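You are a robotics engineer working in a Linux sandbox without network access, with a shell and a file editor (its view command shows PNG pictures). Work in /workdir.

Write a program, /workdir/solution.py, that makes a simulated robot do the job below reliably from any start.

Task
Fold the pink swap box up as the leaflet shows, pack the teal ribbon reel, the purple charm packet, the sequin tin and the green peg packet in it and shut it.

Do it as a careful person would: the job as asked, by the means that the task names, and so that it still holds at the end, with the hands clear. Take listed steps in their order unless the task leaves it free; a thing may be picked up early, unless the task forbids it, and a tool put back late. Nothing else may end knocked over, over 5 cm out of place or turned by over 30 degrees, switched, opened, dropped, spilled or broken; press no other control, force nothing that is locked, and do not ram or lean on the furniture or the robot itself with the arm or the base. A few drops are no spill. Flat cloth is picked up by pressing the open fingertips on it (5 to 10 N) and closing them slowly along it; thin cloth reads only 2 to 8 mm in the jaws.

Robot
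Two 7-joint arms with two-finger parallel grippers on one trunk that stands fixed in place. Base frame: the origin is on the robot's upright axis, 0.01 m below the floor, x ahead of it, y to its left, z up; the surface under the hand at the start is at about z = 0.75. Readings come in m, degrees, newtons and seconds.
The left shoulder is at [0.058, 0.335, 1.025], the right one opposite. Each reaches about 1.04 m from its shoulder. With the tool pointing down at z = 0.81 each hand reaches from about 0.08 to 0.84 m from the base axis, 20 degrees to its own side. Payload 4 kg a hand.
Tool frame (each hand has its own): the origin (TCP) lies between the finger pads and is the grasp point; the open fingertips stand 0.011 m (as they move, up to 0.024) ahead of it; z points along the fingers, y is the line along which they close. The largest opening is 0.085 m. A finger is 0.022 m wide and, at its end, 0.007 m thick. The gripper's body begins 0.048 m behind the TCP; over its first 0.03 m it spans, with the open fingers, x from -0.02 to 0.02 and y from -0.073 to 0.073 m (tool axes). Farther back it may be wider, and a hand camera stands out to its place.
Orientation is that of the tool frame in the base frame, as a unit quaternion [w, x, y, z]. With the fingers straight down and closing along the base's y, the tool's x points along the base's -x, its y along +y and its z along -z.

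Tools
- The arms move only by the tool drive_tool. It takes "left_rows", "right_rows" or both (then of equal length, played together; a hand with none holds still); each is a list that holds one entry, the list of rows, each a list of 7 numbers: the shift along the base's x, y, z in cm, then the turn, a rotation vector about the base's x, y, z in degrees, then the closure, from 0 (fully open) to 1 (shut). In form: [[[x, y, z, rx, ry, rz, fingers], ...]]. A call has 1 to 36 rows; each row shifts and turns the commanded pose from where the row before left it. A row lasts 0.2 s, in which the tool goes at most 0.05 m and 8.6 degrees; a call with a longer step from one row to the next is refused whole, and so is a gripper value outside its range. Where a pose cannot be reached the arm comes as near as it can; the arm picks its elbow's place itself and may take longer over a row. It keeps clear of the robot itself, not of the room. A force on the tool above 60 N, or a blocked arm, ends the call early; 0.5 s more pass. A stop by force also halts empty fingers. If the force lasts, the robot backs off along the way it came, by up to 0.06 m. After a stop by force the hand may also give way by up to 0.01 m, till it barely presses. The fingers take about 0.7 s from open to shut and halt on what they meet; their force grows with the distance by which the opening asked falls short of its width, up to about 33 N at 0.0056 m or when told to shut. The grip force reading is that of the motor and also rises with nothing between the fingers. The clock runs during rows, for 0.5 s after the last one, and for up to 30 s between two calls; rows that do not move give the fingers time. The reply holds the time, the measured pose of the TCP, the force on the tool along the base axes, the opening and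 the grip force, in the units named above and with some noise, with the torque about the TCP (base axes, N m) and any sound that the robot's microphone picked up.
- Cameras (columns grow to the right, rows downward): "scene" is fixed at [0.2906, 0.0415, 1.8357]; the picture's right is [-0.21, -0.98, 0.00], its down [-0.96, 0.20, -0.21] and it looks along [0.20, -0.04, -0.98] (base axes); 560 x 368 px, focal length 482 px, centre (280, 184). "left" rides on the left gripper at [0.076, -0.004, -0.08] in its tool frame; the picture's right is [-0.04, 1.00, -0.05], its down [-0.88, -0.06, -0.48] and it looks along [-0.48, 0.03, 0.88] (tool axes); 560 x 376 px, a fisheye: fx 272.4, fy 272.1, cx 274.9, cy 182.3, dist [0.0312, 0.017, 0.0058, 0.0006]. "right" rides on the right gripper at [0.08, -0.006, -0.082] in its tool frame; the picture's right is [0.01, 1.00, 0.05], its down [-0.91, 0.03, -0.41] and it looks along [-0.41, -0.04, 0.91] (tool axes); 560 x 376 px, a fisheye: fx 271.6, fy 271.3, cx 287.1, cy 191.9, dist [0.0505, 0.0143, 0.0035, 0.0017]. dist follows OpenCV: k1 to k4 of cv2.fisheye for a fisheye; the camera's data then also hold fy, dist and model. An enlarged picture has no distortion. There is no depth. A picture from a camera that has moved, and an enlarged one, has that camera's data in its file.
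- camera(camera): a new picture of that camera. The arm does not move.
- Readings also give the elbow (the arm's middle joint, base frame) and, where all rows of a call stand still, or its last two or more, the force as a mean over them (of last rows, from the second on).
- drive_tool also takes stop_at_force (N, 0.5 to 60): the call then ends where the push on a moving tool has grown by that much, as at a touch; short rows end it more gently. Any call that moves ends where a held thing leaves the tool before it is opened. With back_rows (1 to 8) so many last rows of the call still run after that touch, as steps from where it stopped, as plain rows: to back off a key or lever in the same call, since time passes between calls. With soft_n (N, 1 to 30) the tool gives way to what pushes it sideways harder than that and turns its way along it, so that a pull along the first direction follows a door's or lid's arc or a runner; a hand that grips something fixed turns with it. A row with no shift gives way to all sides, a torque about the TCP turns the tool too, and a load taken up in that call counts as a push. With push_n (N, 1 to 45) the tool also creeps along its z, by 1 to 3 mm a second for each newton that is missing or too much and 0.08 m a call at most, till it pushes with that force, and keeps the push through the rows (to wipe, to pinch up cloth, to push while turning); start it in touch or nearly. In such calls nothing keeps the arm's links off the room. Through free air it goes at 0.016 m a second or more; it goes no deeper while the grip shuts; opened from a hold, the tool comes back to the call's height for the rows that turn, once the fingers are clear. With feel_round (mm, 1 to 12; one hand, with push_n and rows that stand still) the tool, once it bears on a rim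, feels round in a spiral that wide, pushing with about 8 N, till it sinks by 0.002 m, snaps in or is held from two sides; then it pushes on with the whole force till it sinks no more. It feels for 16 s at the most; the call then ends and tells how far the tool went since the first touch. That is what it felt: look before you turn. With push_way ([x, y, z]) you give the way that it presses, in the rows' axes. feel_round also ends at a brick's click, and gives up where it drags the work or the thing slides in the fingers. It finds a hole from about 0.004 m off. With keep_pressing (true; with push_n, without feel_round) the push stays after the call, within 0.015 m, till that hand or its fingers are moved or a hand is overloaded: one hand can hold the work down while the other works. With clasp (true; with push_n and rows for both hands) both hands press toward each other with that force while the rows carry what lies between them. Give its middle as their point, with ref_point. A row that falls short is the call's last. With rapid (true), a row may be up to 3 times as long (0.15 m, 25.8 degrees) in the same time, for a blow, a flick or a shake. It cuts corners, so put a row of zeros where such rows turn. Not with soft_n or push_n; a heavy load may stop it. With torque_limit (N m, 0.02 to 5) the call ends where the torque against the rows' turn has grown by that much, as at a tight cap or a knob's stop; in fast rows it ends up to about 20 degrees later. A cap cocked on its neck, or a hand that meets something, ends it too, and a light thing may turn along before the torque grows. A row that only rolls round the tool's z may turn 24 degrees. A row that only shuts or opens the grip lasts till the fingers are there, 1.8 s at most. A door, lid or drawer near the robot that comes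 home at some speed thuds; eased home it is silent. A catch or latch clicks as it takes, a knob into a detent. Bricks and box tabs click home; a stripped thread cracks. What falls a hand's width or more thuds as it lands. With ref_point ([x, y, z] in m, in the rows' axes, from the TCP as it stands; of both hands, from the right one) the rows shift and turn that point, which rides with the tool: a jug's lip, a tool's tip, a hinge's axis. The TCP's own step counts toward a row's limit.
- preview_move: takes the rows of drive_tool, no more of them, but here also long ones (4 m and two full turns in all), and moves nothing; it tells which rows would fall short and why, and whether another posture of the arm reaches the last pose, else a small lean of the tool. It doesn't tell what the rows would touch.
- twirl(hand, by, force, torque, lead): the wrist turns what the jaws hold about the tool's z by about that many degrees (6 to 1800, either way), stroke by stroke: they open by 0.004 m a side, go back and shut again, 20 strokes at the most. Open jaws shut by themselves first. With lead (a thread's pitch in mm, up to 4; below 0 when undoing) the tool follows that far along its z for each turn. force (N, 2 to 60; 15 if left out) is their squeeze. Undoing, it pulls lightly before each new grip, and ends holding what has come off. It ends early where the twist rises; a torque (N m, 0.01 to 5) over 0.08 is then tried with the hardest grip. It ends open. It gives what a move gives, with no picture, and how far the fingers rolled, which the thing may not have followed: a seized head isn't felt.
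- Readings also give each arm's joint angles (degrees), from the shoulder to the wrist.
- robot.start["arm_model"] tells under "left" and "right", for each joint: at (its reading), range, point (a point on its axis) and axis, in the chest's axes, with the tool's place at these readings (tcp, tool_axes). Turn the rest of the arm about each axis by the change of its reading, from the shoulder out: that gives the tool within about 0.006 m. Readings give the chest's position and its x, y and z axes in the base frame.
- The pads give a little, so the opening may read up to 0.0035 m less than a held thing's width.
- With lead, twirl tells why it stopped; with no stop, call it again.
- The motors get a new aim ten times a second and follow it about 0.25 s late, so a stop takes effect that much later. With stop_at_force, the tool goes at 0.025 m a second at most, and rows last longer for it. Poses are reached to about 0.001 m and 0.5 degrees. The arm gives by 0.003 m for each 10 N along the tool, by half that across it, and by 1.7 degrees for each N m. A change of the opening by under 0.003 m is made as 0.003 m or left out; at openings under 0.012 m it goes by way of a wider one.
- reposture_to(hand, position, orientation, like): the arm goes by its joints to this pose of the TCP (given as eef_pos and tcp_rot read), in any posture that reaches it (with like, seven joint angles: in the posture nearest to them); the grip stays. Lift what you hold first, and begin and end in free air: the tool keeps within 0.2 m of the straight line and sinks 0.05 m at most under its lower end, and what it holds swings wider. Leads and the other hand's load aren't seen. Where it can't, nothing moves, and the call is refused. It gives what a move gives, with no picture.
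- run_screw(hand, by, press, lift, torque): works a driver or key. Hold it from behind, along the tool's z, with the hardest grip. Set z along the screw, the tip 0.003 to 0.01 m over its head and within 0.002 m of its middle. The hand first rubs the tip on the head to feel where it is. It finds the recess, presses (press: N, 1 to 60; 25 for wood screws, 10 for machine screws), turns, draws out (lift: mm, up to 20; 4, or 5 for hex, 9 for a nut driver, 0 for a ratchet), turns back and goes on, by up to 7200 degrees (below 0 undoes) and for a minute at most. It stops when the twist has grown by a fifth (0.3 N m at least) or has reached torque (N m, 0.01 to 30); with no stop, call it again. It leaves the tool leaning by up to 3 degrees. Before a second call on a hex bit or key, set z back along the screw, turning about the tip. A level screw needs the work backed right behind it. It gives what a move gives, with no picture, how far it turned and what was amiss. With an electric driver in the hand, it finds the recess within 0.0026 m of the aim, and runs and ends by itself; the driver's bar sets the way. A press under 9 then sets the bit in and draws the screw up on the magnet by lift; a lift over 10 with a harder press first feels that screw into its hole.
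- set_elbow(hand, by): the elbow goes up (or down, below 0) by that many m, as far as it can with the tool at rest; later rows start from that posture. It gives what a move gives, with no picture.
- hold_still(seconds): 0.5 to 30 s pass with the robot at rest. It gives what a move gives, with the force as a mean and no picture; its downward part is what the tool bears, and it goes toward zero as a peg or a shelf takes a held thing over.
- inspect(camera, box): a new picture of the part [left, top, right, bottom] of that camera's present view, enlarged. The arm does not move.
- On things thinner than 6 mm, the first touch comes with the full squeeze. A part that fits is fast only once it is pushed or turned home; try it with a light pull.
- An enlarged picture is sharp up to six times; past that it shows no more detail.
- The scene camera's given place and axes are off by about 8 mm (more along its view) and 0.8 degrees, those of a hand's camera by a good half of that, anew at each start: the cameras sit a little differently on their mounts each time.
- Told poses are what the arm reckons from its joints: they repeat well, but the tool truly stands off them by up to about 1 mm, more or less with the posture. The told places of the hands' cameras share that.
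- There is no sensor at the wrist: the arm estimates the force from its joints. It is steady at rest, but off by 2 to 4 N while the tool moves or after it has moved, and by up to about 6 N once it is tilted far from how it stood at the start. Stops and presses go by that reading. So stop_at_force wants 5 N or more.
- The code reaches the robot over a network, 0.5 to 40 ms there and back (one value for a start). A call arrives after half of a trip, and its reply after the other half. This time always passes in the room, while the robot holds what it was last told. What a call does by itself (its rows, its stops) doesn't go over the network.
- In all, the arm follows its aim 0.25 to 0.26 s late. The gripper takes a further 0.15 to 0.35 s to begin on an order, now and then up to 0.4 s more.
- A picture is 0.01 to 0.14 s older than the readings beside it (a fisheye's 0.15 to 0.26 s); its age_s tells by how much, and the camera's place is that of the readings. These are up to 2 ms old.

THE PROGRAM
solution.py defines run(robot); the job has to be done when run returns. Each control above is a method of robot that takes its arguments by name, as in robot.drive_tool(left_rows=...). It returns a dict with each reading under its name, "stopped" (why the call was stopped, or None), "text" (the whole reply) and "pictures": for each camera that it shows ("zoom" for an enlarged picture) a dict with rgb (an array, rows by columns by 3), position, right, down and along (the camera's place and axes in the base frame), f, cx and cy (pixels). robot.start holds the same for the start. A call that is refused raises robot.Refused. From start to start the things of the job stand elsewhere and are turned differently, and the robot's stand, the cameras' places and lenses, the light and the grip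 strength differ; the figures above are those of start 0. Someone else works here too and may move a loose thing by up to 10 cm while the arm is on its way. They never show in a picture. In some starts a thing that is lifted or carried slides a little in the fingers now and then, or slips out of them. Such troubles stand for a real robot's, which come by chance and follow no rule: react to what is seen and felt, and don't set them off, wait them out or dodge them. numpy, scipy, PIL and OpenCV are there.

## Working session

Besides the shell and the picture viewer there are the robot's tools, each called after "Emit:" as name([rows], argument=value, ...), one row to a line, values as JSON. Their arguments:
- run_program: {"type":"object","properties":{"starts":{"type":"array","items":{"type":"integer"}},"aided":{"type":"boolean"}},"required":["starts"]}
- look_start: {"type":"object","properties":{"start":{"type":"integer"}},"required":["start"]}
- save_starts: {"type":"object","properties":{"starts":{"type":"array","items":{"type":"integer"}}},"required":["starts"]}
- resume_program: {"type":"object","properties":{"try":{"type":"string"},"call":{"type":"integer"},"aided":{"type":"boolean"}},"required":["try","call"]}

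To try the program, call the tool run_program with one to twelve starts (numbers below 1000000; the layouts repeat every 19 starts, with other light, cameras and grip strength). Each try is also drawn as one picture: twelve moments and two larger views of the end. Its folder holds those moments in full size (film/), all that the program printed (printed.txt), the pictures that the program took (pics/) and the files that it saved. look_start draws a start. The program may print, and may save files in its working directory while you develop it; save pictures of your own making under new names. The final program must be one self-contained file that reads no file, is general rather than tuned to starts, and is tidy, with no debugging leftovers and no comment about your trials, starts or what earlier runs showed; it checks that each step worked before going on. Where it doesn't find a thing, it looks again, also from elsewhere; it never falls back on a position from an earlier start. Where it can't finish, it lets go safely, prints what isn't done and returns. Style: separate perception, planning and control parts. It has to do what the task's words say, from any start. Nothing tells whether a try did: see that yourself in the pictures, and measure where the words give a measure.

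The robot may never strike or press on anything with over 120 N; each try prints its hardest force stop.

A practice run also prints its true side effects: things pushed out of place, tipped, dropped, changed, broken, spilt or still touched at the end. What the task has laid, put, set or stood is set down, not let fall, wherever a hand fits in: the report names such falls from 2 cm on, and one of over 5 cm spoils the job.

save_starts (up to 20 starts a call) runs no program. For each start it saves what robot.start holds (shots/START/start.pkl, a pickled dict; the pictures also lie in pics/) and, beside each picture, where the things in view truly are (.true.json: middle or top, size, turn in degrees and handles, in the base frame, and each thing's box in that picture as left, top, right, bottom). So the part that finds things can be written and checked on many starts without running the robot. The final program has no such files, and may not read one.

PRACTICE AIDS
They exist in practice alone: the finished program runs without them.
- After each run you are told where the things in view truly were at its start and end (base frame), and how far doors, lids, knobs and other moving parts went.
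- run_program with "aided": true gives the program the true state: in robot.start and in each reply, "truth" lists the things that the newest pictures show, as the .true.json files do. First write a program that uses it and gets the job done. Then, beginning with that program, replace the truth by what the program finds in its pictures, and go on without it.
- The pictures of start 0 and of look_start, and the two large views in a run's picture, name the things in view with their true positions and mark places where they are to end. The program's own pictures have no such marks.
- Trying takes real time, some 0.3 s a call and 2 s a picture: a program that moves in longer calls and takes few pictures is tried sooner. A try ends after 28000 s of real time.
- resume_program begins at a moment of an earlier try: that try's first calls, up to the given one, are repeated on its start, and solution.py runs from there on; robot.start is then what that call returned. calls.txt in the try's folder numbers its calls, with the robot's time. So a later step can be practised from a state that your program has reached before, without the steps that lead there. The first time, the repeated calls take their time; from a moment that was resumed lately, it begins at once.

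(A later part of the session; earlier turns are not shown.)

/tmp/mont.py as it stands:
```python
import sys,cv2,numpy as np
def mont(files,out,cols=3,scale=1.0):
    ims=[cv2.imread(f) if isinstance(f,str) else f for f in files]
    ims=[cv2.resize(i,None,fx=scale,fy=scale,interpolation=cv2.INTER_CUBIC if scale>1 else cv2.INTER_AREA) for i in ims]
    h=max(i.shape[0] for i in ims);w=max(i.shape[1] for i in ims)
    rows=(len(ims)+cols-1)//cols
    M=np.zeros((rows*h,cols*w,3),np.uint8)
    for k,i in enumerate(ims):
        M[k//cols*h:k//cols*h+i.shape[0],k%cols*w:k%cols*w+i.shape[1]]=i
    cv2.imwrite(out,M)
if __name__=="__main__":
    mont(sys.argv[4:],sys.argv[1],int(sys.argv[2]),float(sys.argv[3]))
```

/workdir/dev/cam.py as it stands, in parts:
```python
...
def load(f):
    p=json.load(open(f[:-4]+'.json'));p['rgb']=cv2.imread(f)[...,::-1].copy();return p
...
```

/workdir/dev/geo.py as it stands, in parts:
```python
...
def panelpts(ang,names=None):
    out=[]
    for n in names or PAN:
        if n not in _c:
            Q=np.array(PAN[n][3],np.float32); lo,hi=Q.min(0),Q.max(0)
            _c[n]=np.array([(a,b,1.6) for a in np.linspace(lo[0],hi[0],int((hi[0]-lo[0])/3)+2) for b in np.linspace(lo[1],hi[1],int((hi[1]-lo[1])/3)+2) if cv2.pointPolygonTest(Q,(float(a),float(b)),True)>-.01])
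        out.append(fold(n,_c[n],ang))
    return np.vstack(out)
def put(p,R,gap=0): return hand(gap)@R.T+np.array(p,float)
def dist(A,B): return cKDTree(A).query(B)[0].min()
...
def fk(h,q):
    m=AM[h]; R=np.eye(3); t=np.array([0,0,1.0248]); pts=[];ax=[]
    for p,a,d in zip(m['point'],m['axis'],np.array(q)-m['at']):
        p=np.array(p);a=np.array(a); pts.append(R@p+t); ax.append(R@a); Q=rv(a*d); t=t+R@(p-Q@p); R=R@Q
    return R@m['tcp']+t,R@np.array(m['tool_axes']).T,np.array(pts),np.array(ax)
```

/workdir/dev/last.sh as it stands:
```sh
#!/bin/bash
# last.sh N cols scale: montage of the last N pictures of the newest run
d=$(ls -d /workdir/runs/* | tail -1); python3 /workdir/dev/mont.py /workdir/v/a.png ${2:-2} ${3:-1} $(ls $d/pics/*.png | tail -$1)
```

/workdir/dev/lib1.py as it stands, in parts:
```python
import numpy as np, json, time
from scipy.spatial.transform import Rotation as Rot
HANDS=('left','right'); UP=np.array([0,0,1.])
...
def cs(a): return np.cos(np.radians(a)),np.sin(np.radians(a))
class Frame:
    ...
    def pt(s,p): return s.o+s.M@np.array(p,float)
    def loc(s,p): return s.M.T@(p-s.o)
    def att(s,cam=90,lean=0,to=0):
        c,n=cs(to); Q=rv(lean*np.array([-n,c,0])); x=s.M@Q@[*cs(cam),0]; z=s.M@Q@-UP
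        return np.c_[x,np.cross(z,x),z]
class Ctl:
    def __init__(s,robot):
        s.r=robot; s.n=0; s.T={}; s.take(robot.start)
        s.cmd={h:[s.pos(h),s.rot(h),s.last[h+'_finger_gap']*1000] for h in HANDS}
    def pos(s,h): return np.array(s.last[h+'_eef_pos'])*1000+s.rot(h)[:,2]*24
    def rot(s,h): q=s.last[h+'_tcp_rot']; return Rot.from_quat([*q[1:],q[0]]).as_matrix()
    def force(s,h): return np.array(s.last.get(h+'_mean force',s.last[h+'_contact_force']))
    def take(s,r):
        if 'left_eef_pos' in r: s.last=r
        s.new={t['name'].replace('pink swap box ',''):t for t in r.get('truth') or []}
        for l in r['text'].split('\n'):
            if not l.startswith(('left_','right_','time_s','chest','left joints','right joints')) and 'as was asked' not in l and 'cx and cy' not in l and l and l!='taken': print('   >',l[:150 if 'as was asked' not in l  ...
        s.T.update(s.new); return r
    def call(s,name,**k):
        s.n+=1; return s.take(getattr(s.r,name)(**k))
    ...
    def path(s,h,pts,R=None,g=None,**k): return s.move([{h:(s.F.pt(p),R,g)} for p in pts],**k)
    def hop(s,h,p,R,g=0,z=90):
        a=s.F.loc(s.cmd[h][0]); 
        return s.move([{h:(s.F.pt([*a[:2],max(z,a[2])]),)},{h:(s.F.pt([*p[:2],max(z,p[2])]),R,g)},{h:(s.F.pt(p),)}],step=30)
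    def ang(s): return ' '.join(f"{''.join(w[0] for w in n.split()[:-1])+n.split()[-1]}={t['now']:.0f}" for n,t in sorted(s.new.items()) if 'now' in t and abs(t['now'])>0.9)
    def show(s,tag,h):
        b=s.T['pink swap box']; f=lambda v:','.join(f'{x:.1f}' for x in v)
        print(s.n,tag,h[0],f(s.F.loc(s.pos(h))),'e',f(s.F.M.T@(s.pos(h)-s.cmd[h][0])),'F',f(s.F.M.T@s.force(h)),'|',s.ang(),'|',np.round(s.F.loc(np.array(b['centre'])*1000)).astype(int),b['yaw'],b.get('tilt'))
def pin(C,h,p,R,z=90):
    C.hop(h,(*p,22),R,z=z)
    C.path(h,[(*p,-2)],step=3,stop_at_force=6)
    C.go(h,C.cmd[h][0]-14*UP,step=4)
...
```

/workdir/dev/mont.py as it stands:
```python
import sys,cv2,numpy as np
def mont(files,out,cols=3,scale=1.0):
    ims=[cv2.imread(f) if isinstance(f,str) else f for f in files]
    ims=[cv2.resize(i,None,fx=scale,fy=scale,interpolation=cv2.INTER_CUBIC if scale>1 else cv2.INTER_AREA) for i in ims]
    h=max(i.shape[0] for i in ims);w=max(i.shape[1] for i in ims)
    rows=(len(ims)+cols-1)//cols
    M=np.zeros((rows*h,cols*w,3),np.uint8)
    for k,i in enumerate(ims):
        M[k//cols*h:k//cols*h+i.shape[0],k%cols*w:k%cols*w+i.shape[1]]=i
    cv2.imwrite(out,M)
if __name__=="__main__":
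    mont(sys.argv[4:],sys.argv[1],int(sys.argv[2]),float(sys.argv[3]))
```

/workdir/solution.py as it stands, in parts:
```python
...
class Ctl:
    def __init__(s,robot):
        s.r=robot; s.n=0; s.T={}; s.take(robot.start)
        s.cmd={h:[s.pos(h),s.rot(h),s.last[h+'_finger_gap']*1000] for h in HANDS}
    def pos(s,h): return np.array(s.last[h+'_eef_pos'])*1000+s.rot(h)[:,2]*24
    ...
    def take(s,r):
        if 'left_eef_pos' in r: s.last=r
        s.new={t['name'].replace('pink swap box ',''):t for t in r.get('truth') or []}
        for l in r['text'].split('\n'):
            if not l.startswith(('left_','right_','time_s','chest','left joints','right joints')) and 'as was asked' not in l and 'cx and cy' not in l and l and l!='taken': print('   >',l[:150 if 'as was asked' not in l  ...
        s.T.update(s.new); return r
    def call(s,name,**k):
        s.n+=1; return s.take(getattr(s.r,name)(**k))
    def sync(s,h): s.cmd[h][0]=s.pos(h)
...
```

```bash
cd /workdir
python3 - <<'E'
s=open('dev/lib1.py').read()
s=s[:s.index('def pin(')]
s=s.replace("s.r=robot; s.n=0;","s.r=robot; s.n=0; s.log=[];").replace("import numpy as np, json, time","import numpy as np, json, time, pickle")
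s=s.replace("""                break
        return r""","""                break
            if i+36>=len(rows[hs[0]]):
                for h in HANDS: s.log.append((h,r[h+'_joint angles'],s.pos(h)-s.cmd[h][0],Rot.from_matrix(s.rot(h)@s.cmd[h][1].T).as_rotvec(),s.force(h),r[h+'_ft_torque']))
                pickle.dump(s.log,open('log.pkl','wb'))
        return r""")
s+='''def pin(C,h,p,R,z=90,over=16):
    C.hop(h,(*p,14),R,z=z)
    C.path(h,[(*p,6-over)],step=4)
def lift(C,h,hinge,to,width,R,half,z=90,top=45):
    hinge=np.array([*hinge,1.6]); out=np.array([*cs(to),0.])
    arc=lambda r,a,dz=0: hinge+(half+r*cs(a)[0])*out+(r*cs(a)[1]+dz)*UP
    C.hop(h,arc(width+5,0,8),R,z=z)
    C.path(h,[arc(width+5,0,-3.5)],step=3)
    dz=C.F.loc(C.pos(h))[2]-1.6-1
    C.path(h,[arc(width+4,0,dz),arc(width-12,0,dz)],step=3,still=1); C.show('edge',h)
    C.path(h,[arc(width-12+a/12,a,dz+a/15) for a in range(3,top+1,3)],step=3,still=1); C.show('lifted',h)
    C.path(h,[arc(width+8,top-10,dz),arc(width+10,0,3)],step=8)
    return arc
def raise_panel(C,h,hinge,to,width,cam,final,hold,z=90):
    arc=lift(C,h,hinge,to,width,C.F.att(cam,3,to),11,z); C.show('off',h)
    C.path(h,[arc(width,15,-9)]+[arc(width-np.interp(a,[30,90],[3,11]),a,np.interp(a,[30,90],[-10,0])) for a in np.linspace(30,final,13)],step=8)
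    C.call('hold_still',seconds=hold); C.show('over',h)
    C.path(h,[arc(width-11,a) for a in np.linspace(final,60,7)],step=12); C.show('rest',h)
def ear(C,h,su,sv,R,final,z=90):
    def P(a,r=36,off=14.5): c,n=cs(a); return (su*(83.2+r*c+off*n),sv*(85-r*n+off*c),15)
    C.hop(h,P(0,off=34),R,z=z)
    C.path(h,[P(a) for a in np.linspace(0,final,16)],step=8,still=5); C.show('ear over',h)
    C.path(h,[P(a) for a in np.linspace(final,55,8)],step=12); C.show('ear rest',h)
def home(C):
    for h,s in zip(HANDS,(1,-1)):
        C.call('reposture_to',hand=h,position=[0.45,s*0.33,1.0],orientation=[0,1,0,0],like=[0,15,0,95,0,70,0])
        C.cmd[h][:2]=C.pos(h),C.rot(h)
def snap(C):
    p=C.call('camera',camera='scene')['pictures']['scene'] if not hasattr(C,'sc') else C.sc; C.sc=p
    d=C.F.pt((-20,0,30))/1000-p['position']; c=np.array([d@p['right'],d@p['down']])/(d@p['along'])*p['f']+[p['cx'],p['cy']]
    C.call('inspect',camera='scene',box=[int(v) for v in (*(c-[105,70]),*(c+[105,70]))])
'''
open('dev/lib2.py','w').write(s)
E
cat > dev/e8.py <<'E'
def run(robot):
    C=Ctl(robot); F=C.F=Frame([480,58.4,749.7],93.57); A,B=F.A,F.B
    home(C)
    pin(C,A,(15,0),F.att(270,38,0))
    for s in(-1,1): raise_panel(C,B,(-25,s*81.5),90*s,48.5,270,140,8,z=70)
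    snap(C)
    for s in(1,-1): ear(C,B,-1,s,F.att(270),150,z=70)
    C.hop(B,(-150,0,100),F.att(270,30,180))
    C.hop(A,(150,0,100),F.att(270))
    snap(C)
    pin(C,B,(-25,0),F.att(270,30,180))
    for s in(1,-1): ear(C,A,1,s,F.att(270),135,z=70)
    C.hop(A,(200,0,100),F.att(270)); C.show('end',A)
    snap(C); C.call('camera',camera='left')
E
cat > /tmp/c.py <<'E'
import sys; sys.path.insert(0,'dev')
from geo import *
A=put((15,0,6),att(270,38,0))
for p in[(-25,v,z) for v,z in((140,0),(92,38),(62,25),(-62,25),(-92,38),(0,70),(40,70),(-40,70))]+[(-59,54,15),(-59,-54,15),(-95,49,15),(-95,-49,15)]:
    print(p,round(dist(A,put(p,att(270))),1))
B=put((-25,0,6),att(270,30,180))
for p in[(59,54,15),(59,-54,15),(70,49,15),(70,-49,15),(110,0,70)]: print(p,round(dist(B,put(p,att(270))),1))
print(dist(B,panelpts({'sideN':90,'sideF':90,'bearN':90,'bearF':90},['bearN','bearF'])))
E
python3 /tmp/c.py; cat dev/lib2.py dev/e8.py > solution.py
```

```text
(-25, 140, 0) 35.9
(-25, 92, 38) 39.5
(-25, 62, 25) 28.1
(-25, -62, 25) 27.7
(-25, -92, 38) 31.5
(-25, 0, 70) 12.9
(-25, 40, 70) 17.6
(-25, -40, 70) 17.6
(-59, 54, 15) 29.6
(-59, -54, 15) 29.6
(-95, 49, 15) 54.4
(-95, -49, 15) 54.4
(59, 54, 15) 27.9
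(59, -54, 15) 27.9
(70, 49, 15) 29.7
(70, -49, 15) 29.7
(110, 0, 70) 74.9
13.241699440155191
```

Emit:
run_program(starts=[0], aided=true)

```text
start 0: the program ran to its end; ended at 125 s after 42 calls; force stops 0; side effects: swap box is still touched; picture: runs/018_start0/film.png
truly, at the start (base frame, m): pink swap box middle [0.48, 0.058, 0.751], turned -176.0 degrees; teal ribbon reel middle [0.595, 0.382, 0.759], turned 146.0 degrees; pink swap box inside top [0.48, 0.057, 0.753], turned -176.0 degrees; purple charm packet middle [0.643, -0.376, 0.759], turned -118.0 degrees; sequin tin middle [0.426, 0.412, 0.76], turned 52.0 degrees; green peg packet middle [0.497, -0.311, 0.758], turned 176.0 degrees; pink swap box wall top middle [0.471, 0.196, 0.751], turned to -0.0 degrees (shut 90.0, open 0.0); pink swap box inner wall middle [0.47, 0.223, 0.751], turned to 0.0 degrees (shut 90.0, open 0.0); pink swap box front wall middle [0.473, 0.169, 0.751], turned to -0.0 degrees (shut 90.0, open 0.0); pink swap box left front ear middle [0.578, 0.177, 0.751], turned to -0.0 degrees (shut 90.0, open 0.0); pink swap box right front ear middle [0.368, 0.164, 0.751], turned to -0.0 degrees (shut 90.0, open 0.0); pink swap box right lid wing middle [0.398, -0.167, 0.751], turned to 0.0 degrees (shut 90.0, open 0.0); pink swap box lid middle [0.493, -0.158, 0.751], turned to 0.0 degrees (shut 90.0, open 0.0); pink swap box left side middle [0.585, 0.065, 0.751], turned to 0.0 degrees (shut 90.0, open 0.0); pink swap box lid flap middle [0.5, -0.258, 0.751], turned to 0.0 degrees (shut 90.0, open 0.0); pink swap box right back ear middle [0.382, -0.058, 0.751], turned to 0.0 degrees (shut 90.0, open 0.0)
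truly, at the end (base frame, m): pink swap box middle [0.482, 0.059, 0.751], turned -176.0 degrees; teal ribbon reel middle [0.595, 0.382, 0.759], turned 146.0 degrees; pink swap box inside top [0.482, 0.057, 0.753], turned -176.0 degrees; purple charm packet middle [0.643, -0.376, 0.759], turned -118.0 degrees; sequin tin middle [0.426, 0.412, 0.76], turned 52.0 degrees; green peg packet middle [0.497, -0.311, 0.758], turned 176.0 degrees; pink swap box back wall middle [0.489, -0.052, 0.751], turned to 0.0 degrees (shut 90.0, open 0.0); pink swap box right back ear middle [0.427, -0.032, 0.781], turned to 81.9 degrees (shut 90.0, open 0.0); pink swap box left back ear middle [0.55, -0.026, 0.781], turned to 78.2 degrees (shut 90.0, open 0.0); pink swap box right side middle [0.395, 0.053, 0.775], turned to 76.3 degrees (shut 90.0, open 0.0); pink swap box left side middle [0.57, 0.065, 0.775], turned to 74.7 degrees (shut 90.0, open 0.0); pink swap box inner wall middle [0.471, 0.224, 0.751], turned to 0.0 degrees (shut 90.0, open 0.0); pink swap box wall top middle [0.473, 0.197, 0.751], turned to 0.0 degrees (shut 90.0, open 0.0); pink swap box right front ear middle [0.416, 0.147, 0.781], turned to 72.6 degrees (shut 90.0, open 0.0); pink swap box left front ear middle [0.537, 0.156, 0.782], turned to 70.5 degrees (shut 90.0, open 0.0); pink swap box front wall middle [0.475, 0.169, 0.751], turned to -0.0 degrees (shut 90.0, open 0.0)
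truly, parts that move: pink swap box wall top turns from 90 (shut) to 0 (open) degrees: -0 at the start, -0 to -0 on the way, 0 at the end; pink swap box inner wall turns from 90 (shut) to 0 (open) degrees: 0 at the start, 0 to 0 on the way, 0 at the end; pink swap box front wall turns from 90 (shut) to 0 (open) degrees: -0 at the start, -0 to 0.1 on the way, -0 at the end; pink swap box left front ear turns from 90 (shut) to 0 (open) degrees: -0 at the start, -0.1 to 133.1 on the way, 70.5 at the end; pink swap box right front ear turns from 90 (shut) to 0 (open) degrees: -0 at the start, -1 to 136.5 on the way, 72.6 at the end; pink swap box right lid wing turns from 90 (shut) to 0 (open) degrees: 0 at the start, 0 to 0 on the way, 0 at the end; pink swap box lid turns from 90 (shut) to 0 (open) degrees: 0 at the start, 0 to 0 on the way, 0 at the end; pink swap box left side turns from 90 (shut) to 0 (open) degrees: 0 at the start, 0 to 134.1 on the way, 74.7 at the end
7 edge r -28.8,-138.4,2.8 e -3.8,-9.4,3.0 F 0.5,-15.3,-1.0 | lside=2 | [-1  2  1] -177.0 0
8 lifted r -28.9,-125.3,33.4 e -3.9,-4.3,2.1 F -1.6,-7.9,0.0 | lside=42 | [-1  2  1] -177.0 0
9 off r -25.7,-149.7,5.1 e -0.7,1.3,0.5 F -0.7,0.0,0.6 | lside=16 | [-1  2  1] -177.0 0
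11 over r -25.6,-64.2,29.7 e -0.6,-0.5,4.0 F -0.1,-2.6,4.0 | lside=134 | [-1  2  1] -177.0 0
12 rest r -26.1,-110.8,34.8 e -1.1,0.4,0.8 F -0.5,-1.1,0.1 | lside=79 | [-1  2  1] -177.0 0
15 edge r -27.0,140.1,0.6 e -2.0,11.1,1.3 F -1.6,14.6,7.0 | lside=79 | [-1  0  1] -177.0 0
16 lifted r -27.6,128.0,30.5 e -2.6,7.0,-0.3 F -2.7,10.7,1.2 | lside=79 rside=39 | [-2 -2  1] -177.0 0
17 off r -26.3,151.2,5.0 e -1.3,0.2,0.4 F 1.8,0.1,0.9 | lside=79 rside=14 | [-2 -2  1] -177.0 0
19 over r -25.5,64.2,29.4 e -0.5,0.4,3.7 F 0.0,2.6,3.9 | lside=79 rbear=-1 rfear=-1 rside=135 | [-2 -2  1] -177.0 0
20 rest r -25.7,111.9,35.2 e -0.7,0.6,1.2 F -0.7,-0.5,0.0 | lside=79 rbear=-1 rfear=-1 rside=79 | [-2 -2  1] -177.0 0
24 ear over r -59.9,55.0,16.7 e -0.7,0.6,1.7 F -1.6,-0.2,-0.8 | lside=79 rbear=153 rfear=-1 rside=75 | [-2 -2  1] -177.0 0
25 ear rest r -116.4,64.0,16.5 e -0.7,0.2,1.5 F 0.3,-0.0,-0.5 | lside=79 rbear=82 rfear=-1 rside=75 | [-2 -2  1] -177.0 0
27 ear over r -60.4,-53.9,16.3 e -1.1,0.5,1.3 F -0.1,-0.6,-0.2 | lbear=146 lside=76 rbear=82 rfear=-1 rside=75 | [-2 -2  1] -177.0 0
28 ear rest r -116.0,-62.8,16.1 e -0.3,1.0,1.1 F 1.1,0.5,0.8 | lbear=78 lside=76 rfear=-1 rside=75 | [-2 -2  1] -177.0 0
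35 ear over l 68.4,49.8,15.7 e 0.4,0.5,0.7 F 0.6,-0.9,-3.6 | lbear=78 lside=76 rbear=82 rfear=136 rside=78 | [-1 -2  1] -176.0 0
36 ear rest l 115.6,64.6,15.2 e -0.1,0.8,0.2 F 0.4,0.8,-2.6 | lbear=78 lside=76 rbear=82 rfear=73 rside=76 | [-1 -2  1] -176.0 0
38 ear over l 67.8,-48.2,15.5 e -0.2,1.1,0.5 F 2.4,1.3,-2.4 | lbear=78 lfear=133 lside=80 rbear=82 rfear=73 rside=76 | [ 0 -2  1] -176.0 0
39 ear rest l 115.5,-63.1,15.5 e -0.2,0.8,0.5 F 0.6,1.5,-0.5 | lbear=78 lfear=70 lside=75 rbear=82 rfear=73 rside=76 | [ 0 -2  1] -176.0 0
40 end l 199.9,1.0,100.3 e -0.1,1.0,0.3 F 0.7,-0.1,-1.8 | lbear=78 lfear=70 lside=75 rbear=82 rfear=73 rside=76 | [ 0 -2  1] -176.0 0
```

```bash
cd /workdir && dev/last.sh 4 2 1.3
```

```text
(no output)
```

View /workdir/v/a.png

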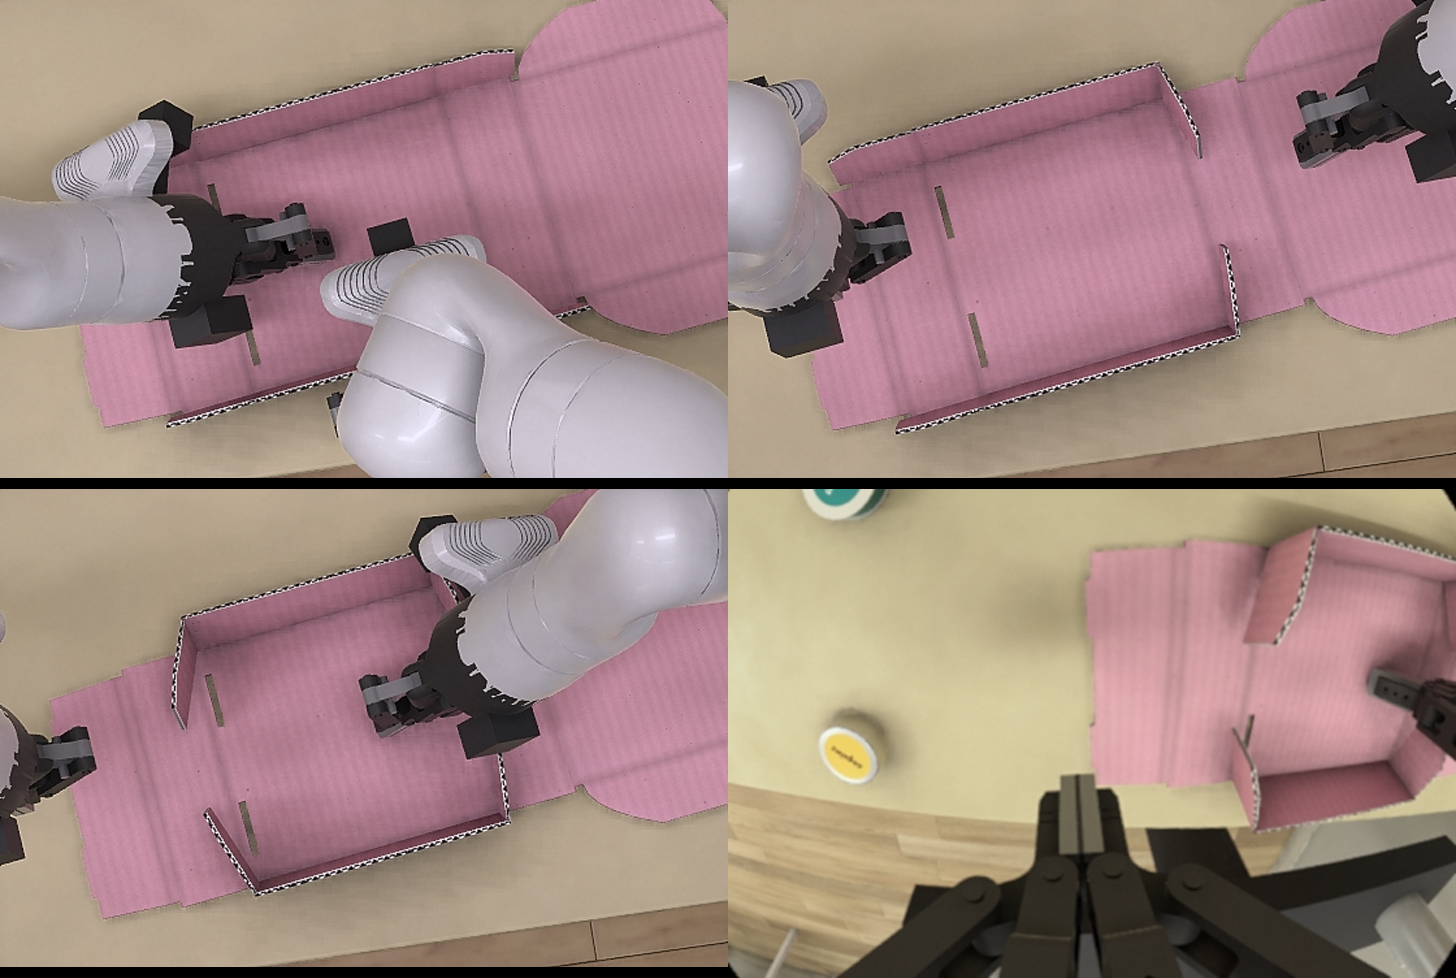

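```bash
cd /workdir && tail -3 runs/018_start0/calls.txt | cut -c1-150; cat > /tmp/k.py <<'E'
import sys; sys.path.insert(0,'dev')
from geo import *
L=[]
for f in sys.argv[1:]: L+=pickle.load(open(f,'rb'))
A=[];b=[];last={}
for h,q,e,r,F,T in L:
    if np.linalg.norm(F)<5: continue
    if h in last and np.abs(np.array(q)-last[h]).max()<.15: continue
    last[h]=np.array(q)
    p,R,pts,ax=fk(h,q); tip=p+R[:,2]*.024
    J=np.r_[np.cross(ax,tip-pts).T,ax.T]
    tau=J[:3].T@F
    w=np.array([1000]*3+[300]*3)
    A.append(J*tau*w[:,None]); b.append(np.r_[e/1000,r]*w)
    print(h,np.round(F,1),np.round(e,1),np.round(np.degrees(r),2),np.round(tau,1))
A=np.vstack(A);b=np.concatenate(b)
G=np.zeros((7,2));G[:4,0]=1;G[4:,1]=1
for M in(np.eye(7)[:,:6],G):
    c=np.linalg.lstsq(A@M,b,rcond=None)[0]; print(1/c,np.std(A@M@c-b),np.std(b))
E
python3 /tmp/k.py runs/018_start0/log.pkl
python3 - <<'E'
s=open('/workdir/dev/lib2.py').read()
s=s.replace("s.last[h+'_finger_gap']*1000] for h in HANDS}","s.last[h+'_finger_gap']*1000] for h in HANDS}; s.hist={}\n        if RESUME: s.cmd={h:[np.array(v[0]),np.array(v[1]),v[2]] for h,v in RESUME.items()}")
s=s.replace("s.n+=1; return s.take(getattr(s.r,name)(**k))","s.n+=1; s.hist[s.n]={h:[np.array(x).tolist() for x in v] for h,v in s.cmd.items()}; json.dump(s.hist,open('cmds.json','w')); return s.take(getattr(s.r,name)(**k))").replace("s.n=0;","s.n=N0;")
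open('/workdir/dev/lib2.py','w').write(s)
open('/workdir/dev/b.py','w').write('''import sys,json,glob
# b.py eN [run call]
R,N=None,0
if len(sys.argv)>2: N=int(sys.argv[3]); R=json.load(open(glob.glob(f'/workdir/runs/{sys.argv[2]}*/cmds.json')[0]))[str(N)]
open('/workdir/solution.py','w').write(f'RESUME={R}; N0={N}\\n'+open('/workdir/dev/lib2.py').read()+open(f'/workdir/dev/{sys.argv[1]}.py').read())
''')
import sys,json; RESUME=None;N0=0
exec(s); F=Frame([480,58.4,749.7],93.57)
json.dump({'40':{'left':[F.pt((200,0,100)).tolist(),F.att(270).tolist(),0],'right':[F.pt((-25,0,-10)).tolist(),F.att(270,30,180).tolist(),0]}},open('/workdir/runs/018_start0/cmds.json','w'))
E
cat > dev/e9.py <<'E'
def run(robot):
    C=Ctl(robot); F=C.F=Frame([482,58.6,749.7],93.6); A,B=F.A,F.B
    lift(C,A,(138,0),0,48.5,F.att(270,3,0),6.5,z=40); C.show('off',A)
    for p in [(194,0,5),(190,0,14),(182,0,28),(170,0,38),(155,0,44),(135,0,44),(115,0,40),(102,0,36)]:
        C.path(A,[p],step=6); C.show('p',A)
    snap(C)
    C.path(A,[(200,0,50)],step=12); C.show('rest',A)
    snap(C)
E
python3 dev/b.py e9 018 40
```

```text
40 125.3 s drive_tool
41 125.3 s inspect
42 125.4 s camera
left [-3.   6.6 31.5] [ 0.4  0.5 14.8] [-0.42 -0.2  -0.23] [ -2.  -10.6  -6.2  -2.   -1.    3.7   0. ]
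left [-4.   6.5 32. ] [-0.6 -0.1 15. ] [-0.42 -0.17 -0.85] [ -1.7 -10.5  -6.5  -1.4  -1.    4.1   0. ]
right [15.2  1.4 -1. ] [ 9.6 -3.2  3. ] [-0.1  -1.51 -0.36] [-4.8 -3.   3.8 -5.8  2.3 -4.5 -0. ]
right [ 8.  -1.1  0. ] [ 4.6 -3.6  2.1] [-0.46 -0.72 -0.23] [-3.5 -1.5  2.8 -2.7  1.7 -2.  -0. ]
left [-4.6  6.4 31.8] [-1.  -0.4 15. ] [-0.53 -0.1  -0.63] [ -1.5 -10.2  -6.5  -1.   -1.    4.2   0. ]
right [2.6 0.1 4.4] [ 0.6 -0.4  4.2] [-0.24 -0.37 -0.01] [-0.9 -3.2  0.7 -2.2  0.4 -0.7 -0. ]
left [-4.5  6.2 32. ] [-0.7 -0.6 15. ] [-0.53 -0.2  -0.6 ] [ -1.4 -10.3  -6.7  -1.1  -1.    4.2   0. ]
left [-0.8  5.1 31.8] [ 1.1 -0.5 14.9] [-0.52 -0.49 -0.38] [ -1.9 -11.2  -6.8  -3.5  -1.3   3.4   0. ]
right [-14.5  -2.5   7. ] [-10.9  -2.7   1.3] [-0.82  0.91  0.19] [ 4.4 -0.2 -5.2  5.2 -1.9  3.4  0. ]
left [ 1.1  5.2 31.4] [ 2.5 -0.4 14.9] [-0.41 -0.56 -0.23] [ -2.5 -11.6  -6.4  -4.6  -1.4   2.9   0. ]
right [-10.5  -3.4   1.2] [-6.9 -3.1 -0.3] [-0.81  0.68  0.08] [ 2.7  1.7 -3.1  5.1 -1.3  2.9  0. ]
right [-2.7 -0.3  4.4] [-0.6 -0.4  3.9] [-0.2  -0.22 -0.02] [ 0.9 -1.7 -1.   0.2 -0.4  0.6  0. ]
left [ 1.5  4.8 31.5] [ 2.7 -0.7 14.9] [-0.41 -0.49 -0.38] [ -2.4 -11.7  -6.6  -4.9  -1.5   2.9   0. ]
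right [-2.9 -5.  23.2] [-0.3 -0.4 13.5] [ 0.28 -0.31  0.26] [-1.1 -9.9 -4.1 -2.4 -0.9  1.1  0. ]
right [-1.4 -3.7 22.9] [ 0.7  0.8 13.8] [ 0.42 -0.33  0.37] [ -1.1 -10.2  -4.3  -3.4  -1.1   0.6   0. ]
[  544.26160343   369.3386452  11730.37533346  -713.39419086
   226.05823059   143.30534213] 1.6340273301481991 5.351078443365294
[758.90059272 288.95958049] 2.5368777180144866 5.351078443365294
```

Emit:
resume_program(try="018_start0", call=40, aided=true)

```text
start 0: the program ran to its end; ended at 148 s after 17 calls; force stops 0; side effects: swap box is still touched; picture: runs/019_start0/film.png
truly, at the start (base frame, m): pink swap box middle [0.48, 0.058, 0.751], turned -176.0 degrees; teal ribbon reel middle [0.595, 0.382, 0.759], turned 146.0 degrees; pink swap box inside top [0.48, 0.057, 0.753], turned -176.0 degrees; purple charm packet middle [0.643, -0.376, 0.759], turned -118.0 degrees; sequin tin middle [0.426, 0.412, 0.76], turned 52.0 degrees; green peg packet middle [0.497, -0.311, 0.758], turned 176.0 degrees; pink swap box wall top middle [0.471, 0.196, 0.751], turned to -0.0 degrees (shut 90.0, open 0.0); pink swap box inner wall middle [0.47, 0.223, 0.751], turned to 0.0 degrees (shut 90.0, open 0.0); pink swap box front wall middle [0.473, 0.169, 0.751], turned to -0.0 degrees (shut 90.0, open 0.0); pink swap box left front ear middle [0.578, 0.177, 0.751], turned to -0.0 degrees (shut 90.0, open 0.0); pink swap box right front ear middle [0.368, 0.164, 0.751], turned to -0.0 degrees (shut 90.0, open 0.0); pink swap box right lid wing middle [0.398, -0.167, 0.751], turned to 0.0 degrees (shut 90.0, open 0.0); pink swap box lid middle [0.493, -0.158, 0.751], turned to 0.0 degrees (shut 90.0, open 0.0); pink swap box left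 side middle [0.585, 0.065, 0.751], turned to 0.0 degrees (shut 90.0, open 0.0); pink swap box lid flap middle [0.5, -0.258, 0.751], turned to 0.0 degrees (shut 90.0, open 0.0); pink swap box right back ear middle [0.382, -0.058, 0.751], turned to 0.0 degrees (shut 90.0, open 0.0)
truly, at the end (base frame, m): pink swap box middle [0.483, 0.057, 0.751], turned -176.0 degrees; teal ribbon reel middle [0.595, 0.382, 0.759], turned 146.0 degrees; pink swap box inside top [0.483, 0.056, 0.753], turned -176.0 degrees; purple charm packet middle [0.643, -0.376, 0.759], turned -118.0 degrees; sequin tin middle [0.426, 0.412, 0.76], turned 52.0 degrees; green peg packet middle [0.497, -0.311, 0.758], turned 176.0 degrees; pink swap box inner wall middle [0.472, 0.222, 0.756], turned to 1.4 degrees (shut 90.0, open 0.0); pink swap box back wall middle [0.491, -0.053, 0.751], turned to 0.0 degrees (shut 90.0, open 0.0); pink swap box right back ear middle [0.428, -0.034, 0.781], turned to 81.8 degrees (shut 90.0, open 0.0); pink swap box left back ear middle [0.551, -0.027, 0.781], turned to 78.1 degrees (shut 90.0, open 0.0); pink swap box right side middle [0.396, 0.051, 0.775], turned to 76.3 degrees (shut 90.0, open 0.0); pink swap box left side middle [0.571, 0.063, 0.775], turned to 74.7 degrees (shut 90.0, open 0.0); pink swap box wall top middle [0.474, 0.195, 0.752], turned to 6.9 degrees (shut 90.0, open 0.0); pink swap box front wall middle [0.476, 0.168, 0.751], turned to -0.0 degrees (shut 90.0, open 0.0); pink swap box right front ear middle [0.417, 0.145, 0.781], turned to 72.6 degrees (shut 90.0, open 0.0); pink swap box left front ear middle [0.538, 0.154, 0.782], turned to 70.4 degrees (shut 90.0, open 0.0)
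truly, parts that move: pink swap box wall top turns from 90 (shut) to 0 (open) degrees: -0 at the start, -0 to 23.9 on the way, 6.9 at the end; pink swap box inner wall turns from 90 (shut) to 0 (open) degrees: 0 at the start, 0 to 15.4 on the way, 1.4 at the end; pink swap box front wall turns from 90 (shut) to 0 (open) degrees: -0 at the start, -0 to 0.1 on the way, -0 at the end; pink swap box left front ear turns from 90 (shut) to 0 (open) degrees: -0 at the start, -0.1 to 133.1 on the way, 70.4 at the end; pink swap box right front ear turns from 90 (shut) to 0 (open) degrees: -0 at the start, -1 to 136.5 on the way, 72.6 at the end; pink swap box right lid wing turns from 90 (shut) to 0 (open) degrees: 0 at the start, 0 to 0 on the way, 0 at the end; pink swap box lid turns from 90 (shut) to 0 (open) degrees: 0 at the start, 0 to 0 on the way, 0 at the end; pink swap box left side turns from 90 (shut) to 0 (open) degrees: 0 at the start, 0 to 134.1 on the way, 74.7 at the end
43 edge l 189.7,0.2,0.0 e 8.7,0.2,1.0 F 16.8,0.7,3.3 | lbear=78 lfear=70 lside=75 rbear=82 rfear=73 rside=76 | [-2 -1  1] -176.0 0
44 lifted l 178.5,0.2,31.6 e 5.5,0.2,1.1 F 10.1,1.6,2.4 | iwall=15 lbear=78 lfear=70 lside=75 rbear=82 rfear=73 rside=76 wtop=24 | [-2 -1  1] -176.0 0
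45 off l 202.0,0.8,4.0 e -1.0,0.8,-0.6 F 0.3,-0.8,-1.7 | iwall=1 lbear=78 lfear=70 lside=75 rbear=82 rfear=73 rside=76 wtop=7 | [-2 -1  1] -176.0 0
46 p l 193.0,0.1,5.0 e -1.0,0.1,0.0 F -0.8,0.4,-1.6 | iwall=1 lbear=78 lfear=70 lside=75 rbear=82 rfear=73 rside=76 wtop=7 | [-2 -1  1] -176.0 0
47 p l 188.6,0.7,14.3 e -1.4,0.7,0.3 F -0.6,-2.5,-2.4 | iwall=1 lbear=78 lfear=70 lside=75 rbear=82 rfear=73 rside=76 wtop=7 | [-2 -1  1] -176.0 0
48 p l 180.7,0.5,28.6 e -1.3,0.5,0.6 F 0.7,-0.4,-2.4 | iwall=1 lbear=78 lfear=70 lside=75 rbear=82 rfear=73 rside=76 wtop=7 | [-2 -1  1] -176.0 0
49 p l 168.8,-0.0,38.7 e -1.2,-0.0,0.7 F -0.6,-0.6,-1.1 | iwall=1 lbear=78 lfear=70 lside=75 rbear=82 rfear=73 rside=76 wtop=7 | [-2 -1  1] -176.0 0
50 p l 153.9,0.1,44.5 e -1.1,0.1,0.5 F 1.6,-0.3,-0.5 | iwall=1 lbear=78 lfear=70 lside=75 rbear=82 rfear=73 rside=76 wtop=7 | [-2 -1  1] -176.0 0
51 p l 133.7,1.0,43.5 e -1.3,1.0,-0.5 F 0.7,0.8,-2.6 | iwall=1 lbear=78 lfear=70 lside=75 rbear=82 rfear=73 rside=76 wtop=7 | [-2 -1  1] -176.0 0
52 p l 113.8,0.9,40.3 e -1.2,0.9,0.3 F 0.8,-1.1,-3.2 | iwall=1 lbear=78 lfear=70 lside=75 rbear=82 rfear=73 rside=76 wtop=7 | [-2 -1  1] -176.0 0
53 p l 101.3,0.6,36.2 e -0.7,0.6,0.2 F 0.5,-0.3,-0.9 | iwall=1 lbear=78 lfear=70 lside=75 rbear=82 rfear=73 rside=76 wtop=7 | [-2 -1  1] -176.0 0
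56 rest l 199.4,0.9,50.8 e -0.6,0.9,0.8 F -0.2,-1.0,-1.5 | iwall=1 lbear=78 lfear=70 lside=75 rbear=82 rfear=73 rside=76 wtop=7 | [-2 -1  1] -176.0 0
```

```bash
cd /workdir && dev/last.sh 2 2 1
```

```text
(no output)
```

View /workdir/v/a.png

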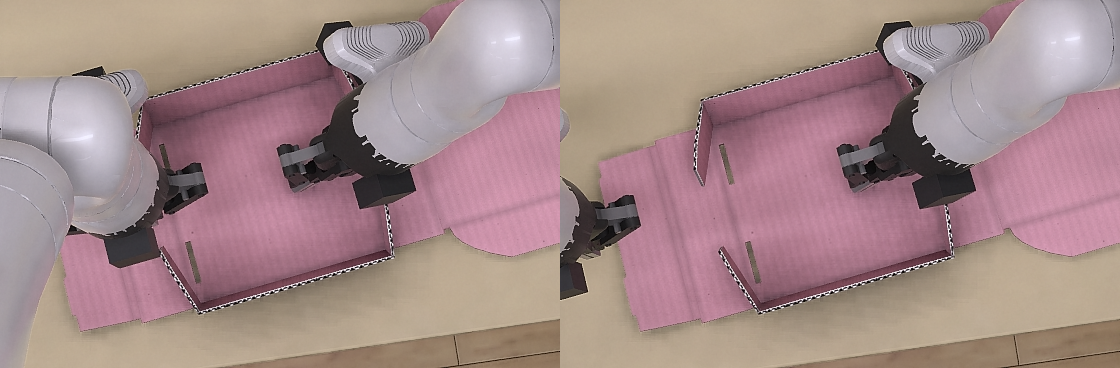

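```bash
cd /workdir && python3 - <<'E'
s=open('/workdir/dev/lib2.py').read()
s=s.replace("arc(width-12+a/12,a,dz+a/15)","arc(width-12+min(a,45)/12,a,dz+min(a,45)/15)")
s=s.replace("C.path(h,[arc(width+8,top-10,dz),arc(width+10,0,3)],step=8)","C.path(h,[arc(width+8,top-10,dz),arc(width+12,top/2),arc(width+10,0,3)],step=8)")
s=s.replace("""    def ang(s): return""","""    def ang(s):
        a=s.ang0().split(); o=getattr(s,'oa',[]); s.oa=a; return ' '.join(x for x in a if x not in o)
    def ang0(s): return""")
open('/workdir/dev/lib2.py','w').write(s)
E
cat > dev/e9.py <<'E'
def run(robot):
    C=Ctl(robot); F=C.F=Frame([482,58.6,749.7],93.6); A,B=F.A,F.B
    lift(C,A,(136,0),0,50.5,F.att(270,3,0),6.5,z=40,top=78); C.show('off',A)
    for p in [(190,0,5),(180,0,12),(170,0,22),(160,0,30),(145,0,35),(130,0,36),(115,0,36),(102,0,36)]:
        C.path(A,[p],step=6); C.show('p',A)
    snap(C)
    C.path(A,[(200,0,50)],step=12); C.show('rest',A)
    snap(C)
E
python3 dev/b.py e9 018 40
```

```text
(no output)
```

Emit:
resume_program(try="018_start0", call=40, aided=true)

```text
start 0: the program ran to its end; ended at 151 s after 17 calls; force stops 0; side effects: swap box is still touched; picture: runs/020_start0/film.png
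truly, at the start (base frame, m): pink swap box middle [0.48, 0.058, 0.751], turned -176.0 degrees; teal ribbon reel middle [0.595, 0.382, 0.759], turned 146.0 degrees; pink swap box inside top [0.48, 0.057, 0.753], turned -176.0 degrees; purple charm packet middle [0.643, -0.376, 0.759], turned -118.0 degrees; sequin tin middle [0.426, 0.412, 0.76], turned 52.0 degrees; green peg packet middle [0.497, -0.311, 0.758], turned 176.0 degrees; pink swap box wall top middle [0.471, 0.196, 0.751], turned to -0.0 degrees (shut 90.0, open 0.0); pink swap box inner wall middle [0.47, 0.223, 0.751], turned to 0.0 degrees (shut 90.0, open 0.0); pink swap box front wall middle [0.473, 0.169, 0.751], turned to -0.0 degrees (shut 90.0, open 0.0); pink swap box left front ear middle [0.578, 0.177, 0.751], turned to -0.0 degrees (shut 90.0, open 0.0); pink swap box right front ear middle [0.368, 0.164, 0.751], turned to -0.0 degrees (shut 90.0, open 0.0); pink swap box right lid wing middle [0.398, -0.167, 0.751], turned to 0.0 degrees (shut 90.0, open 0.0); pink swap box lid middle [0.493, -0.158, 0.751], turned to 0.0 degrees (shut 90.0, open 0.0); pink swap box left side middle [0.585, 0.065, 0.751], turned to 0.0 degrees (shut 90.0, open 0.0); pink swap box lid flap middle [0.5, -0.258, 0.751], turned to 0.0 degrees (shut 90.0, open 0.0); pink swap box right back ear middle [0.382, -0.058, 0.751], turned to 0.0 degrees (shut 90.0, open 0.0)
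truly, at the end (base frame, m): pink swap box middle [0.483, 0.057, 0.751], turned -176.0 degrees; teal ribbon reel middle [0.595, 0.382, 0.759], turned 146.0 degrees; pink swap box inside top [0.483, 0.056, 0.753], turned -176.0 degrees; purple charm packet middle [0.643, -0.376, 0.759], turned -118.0 degrees; sequin tin middle [0.426, 0.412, 0.76], turned 52.0 degrees; green peg packet middle [0.497, -0.311, 0.758], turned 176.0 degrees; pink swap box inner wall middle [0.473, 0.206, 0.777], turned to 62.1 degrees (shut 90.0, open 0.0); pink swap box back wall middle [0.491, -0.053, 0.751], turned to 0.0 degrees (shut 90.0, open 0.0); pink swap box right back ear middle [0.428, -0.034, 0.781], turned to 81.8 degrees (shut 90.0, open 0.0); pink swap box left back ear middle [0.551, -0.027, 0.781], turned to 78.1 degrees (shut 90.0, open 0.0); pink swap box right side middle [0.396, 0.051, 0.775], turned to 76.6 degrees (shut 90.0, open 0.0); pink swap box left side middle [0.571, 0.063, 0.775], turned to 75.1 degrees (shut 90.0, open 0.0); pink swap box wall top middle [0.474, 0.195, 0.754], turned to 7.8 degrees (shut 90.0, open 0.0); pink swap box front wall middle [0.476, 0.168, 0.752], turned to 1.9 degrees (shut 90.0, open 0.0); pink swap box right front ear middle [0.417, 0.145, 0.781], turned to 72.6 degrees (shut 90.0, open 0.0); pink swap box left front ear middle [0.538, 0.154, 0.782], turned to 70.5 degrees (shut 90.0, open 0.0)
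truly, parts that move: pink swap box wall top turns from 90 (shut) to 0 (open) degrees: -0 at the start, -0 to 19.7 on the way, 7.8 at the end; pink swap box inner wall turns from 90 (shut) to 0 (open) degrees: 0 at the start, 0 to 123.6 on the way, 62.1 at the end; pink swap box front wall turns from 90 (shut) to 0 (open) degrees: -0 at the start, -0 to 16.5 on the way, 1.9 at the end; pink swap box left front ear turns from 90 (shut) to 0 (open) degrees: -0 at the start, -0 to 77 on the way, 70.5 at the end; pink swap box right front ear turns from 90 (shut) to 0 (open) degrees: -0 at the start, -0 to 77 on the way, 72.6 at the end; pink swap box right lid wing turns from 90 (shut) to 0 (open) degrees: 0 at the start, 0 to 0 on the way, 0 at the end; pink swap box lid turns from 90 (shut) to 0 (open) degrees: 0 at the start, 0 to 0 on the way, 0 at the end; pink swap box left side turns from 90 (shut) to 0 (open) degrees: 0 at the start, 0 to 75.1 on the way, 75.1 at the end
43 edge l 190.0,0.3,0.1 e 9.0,0.3,1.1 F 16.8,0.7,3.5 | lbear=78 lfear=70 lside=75 rbear=82 rfear=73 rside=76 | [-2 -1  1] -176.0 0
44 lifted l 153.0,0.0,47.0 e 1.7,0.0,3.7 F 5.2,0.8,6.3 | iwall=62 wtop=17 | [-2 -1  1] -176.0 0
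45 off l 202.6,1.1,4.1 e -0.4,1.1,-0.5 F -0.0,-0.2,-1.4 | iwall=28 wtop=6 | [-2 -1  1] -176.0 0
46 p l 190.1,0.3,4.6 e 0.1,0.3,-0.4 F 1.5,-0.2,-2.2 |  | [-2 -1  1] -176.0 0
47 p l 182.0,-0.3,12.0 e 2.0,-0.3,0.0 F 4.7,-0.2,1.4 | iwall=40 wtop=10 | [-2 -1  1] -176.0 0
48 p l 171.1,0.3,21.9 e 1.1,0.3,-0.1 F 3.8,0.1,-1.0 | fwall=2 iwall=50 wtop=14 | [-2 -1  1] -176.0 0
49 p l 161.4,0.2,29.5 e 1.4,0.2,-0.5 F 3.1,-0.2,-2.5 | fwall=7 iwall=55 wtop=16 | [-2 -1  1] -176.0 0
50 p l 146.9,0.4,34.2 e 1.9,0.4,-0.8 F 4.4,-0.4,0.0 | fwall=10 iwall=68 wtop=20 | [-2 -1  1] -176.0 0
51 p l 132.2,0.6,36.1 e 2.2,0.6,0.1 F 3.2,-2.4,-2.0 | fwall=16 iwall=88 | [-2 -1  1] -176.0 0
52 p l 116.5,0.4,36.1 e 1.5,0.4,0.1 F 3.5,-1.7,-0.5 | fwall=12 iwall=111 lfear=76 rfear=76 rside=77 wtop=19 | [-2 -1  1] -176.0 0
53 p l 102.5,0.3,36.0 e 0.5,0.3,0.0 F 2.6,1.0,-0.1 | fwall=8 iwall=124 lfear=77 rfear=77 wtop=16 | [-2 -1  1] -176.0 0
56 rest l 201.0,1.0,49.7 e 1.0,1.0,-0.3 F 0.2,-1.4,-0.3 | fwall=2 iwall=62 lfear=70 rfear=73 wtop=8 | [-2 -1  1] -176.0 0
```

```bash
cd /workdir && dev/last.sh 2 2 1
```

```text
(no output)
```

View /workdir/v/a.png

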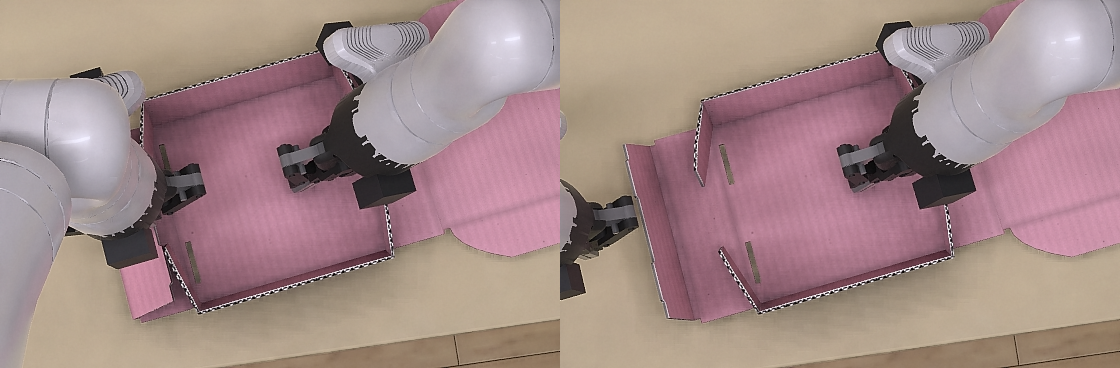

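```bash
cd /workdir
cat > dev/e9.py <<'E'
def run(robot):
    C=Ctl(robot); F=C.F=Frame([482,58.6,749.7],93.6); A,B=F.A,F.B; h=A
    arc=lambda u,r,a,du=6.5,dz=0: (u+du+r*cs(a)[0],0,1.6+r*cs(a)[1]+dz)
    C.hop(h,(199,0,9),F.att(270,3,0),z=40)
    C.path(h,[(199,0,-2)],step=3); dz=F.loc(C.pos(h))[2]-2.6
    C.path(h,[arc(138,52,0,dz=dz),arc(138,36.5,0,dz=dz)],step=3,still=1); C.show('edge',h)
    C.path(h,[arc(138,36.5+a/10,a,dz=dz+a/15) for a in range(3,40,3)],step=3); C.show('kink',h)
    for a0 in(19,39,59):
        C.path(h,[arc(86.6,87.5,a) for a in range(a0,a0+20,2)],step=4); C.show('swing',h)
    C.path(h,[arc(86.6,110,70),arc(86.6,125,40)],step=10); C.show('off',h)
    R=F.att(270,45,0)
    C.path(h,[(215,0,30)],R=R,step=15); C.path(h,[(185,0,14),arc(86.6,80,10,4,0)],step=10); C.show('under',h)
    for a0 in(15,55,75):
        C.path(h,[arc(86.6,80,a,6,-4.6) for a in range(a0,max(55,a0+20),5)],step=8); C.show('up',h)
    snap(C)
    for a in (105,120,135,150,165):
        C.path(h,[arc(86.6,32,a,6,48-4.6+(a-90)/10)],step=4); C.show('over',h)
    snap(C)
    C.path(A,[(80,0,85),(170,0,95)],step=12); C.show('rest',A)
    snap(C)
E
python3 dev/b.py e9 018 40
```

```text
(no output)
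```

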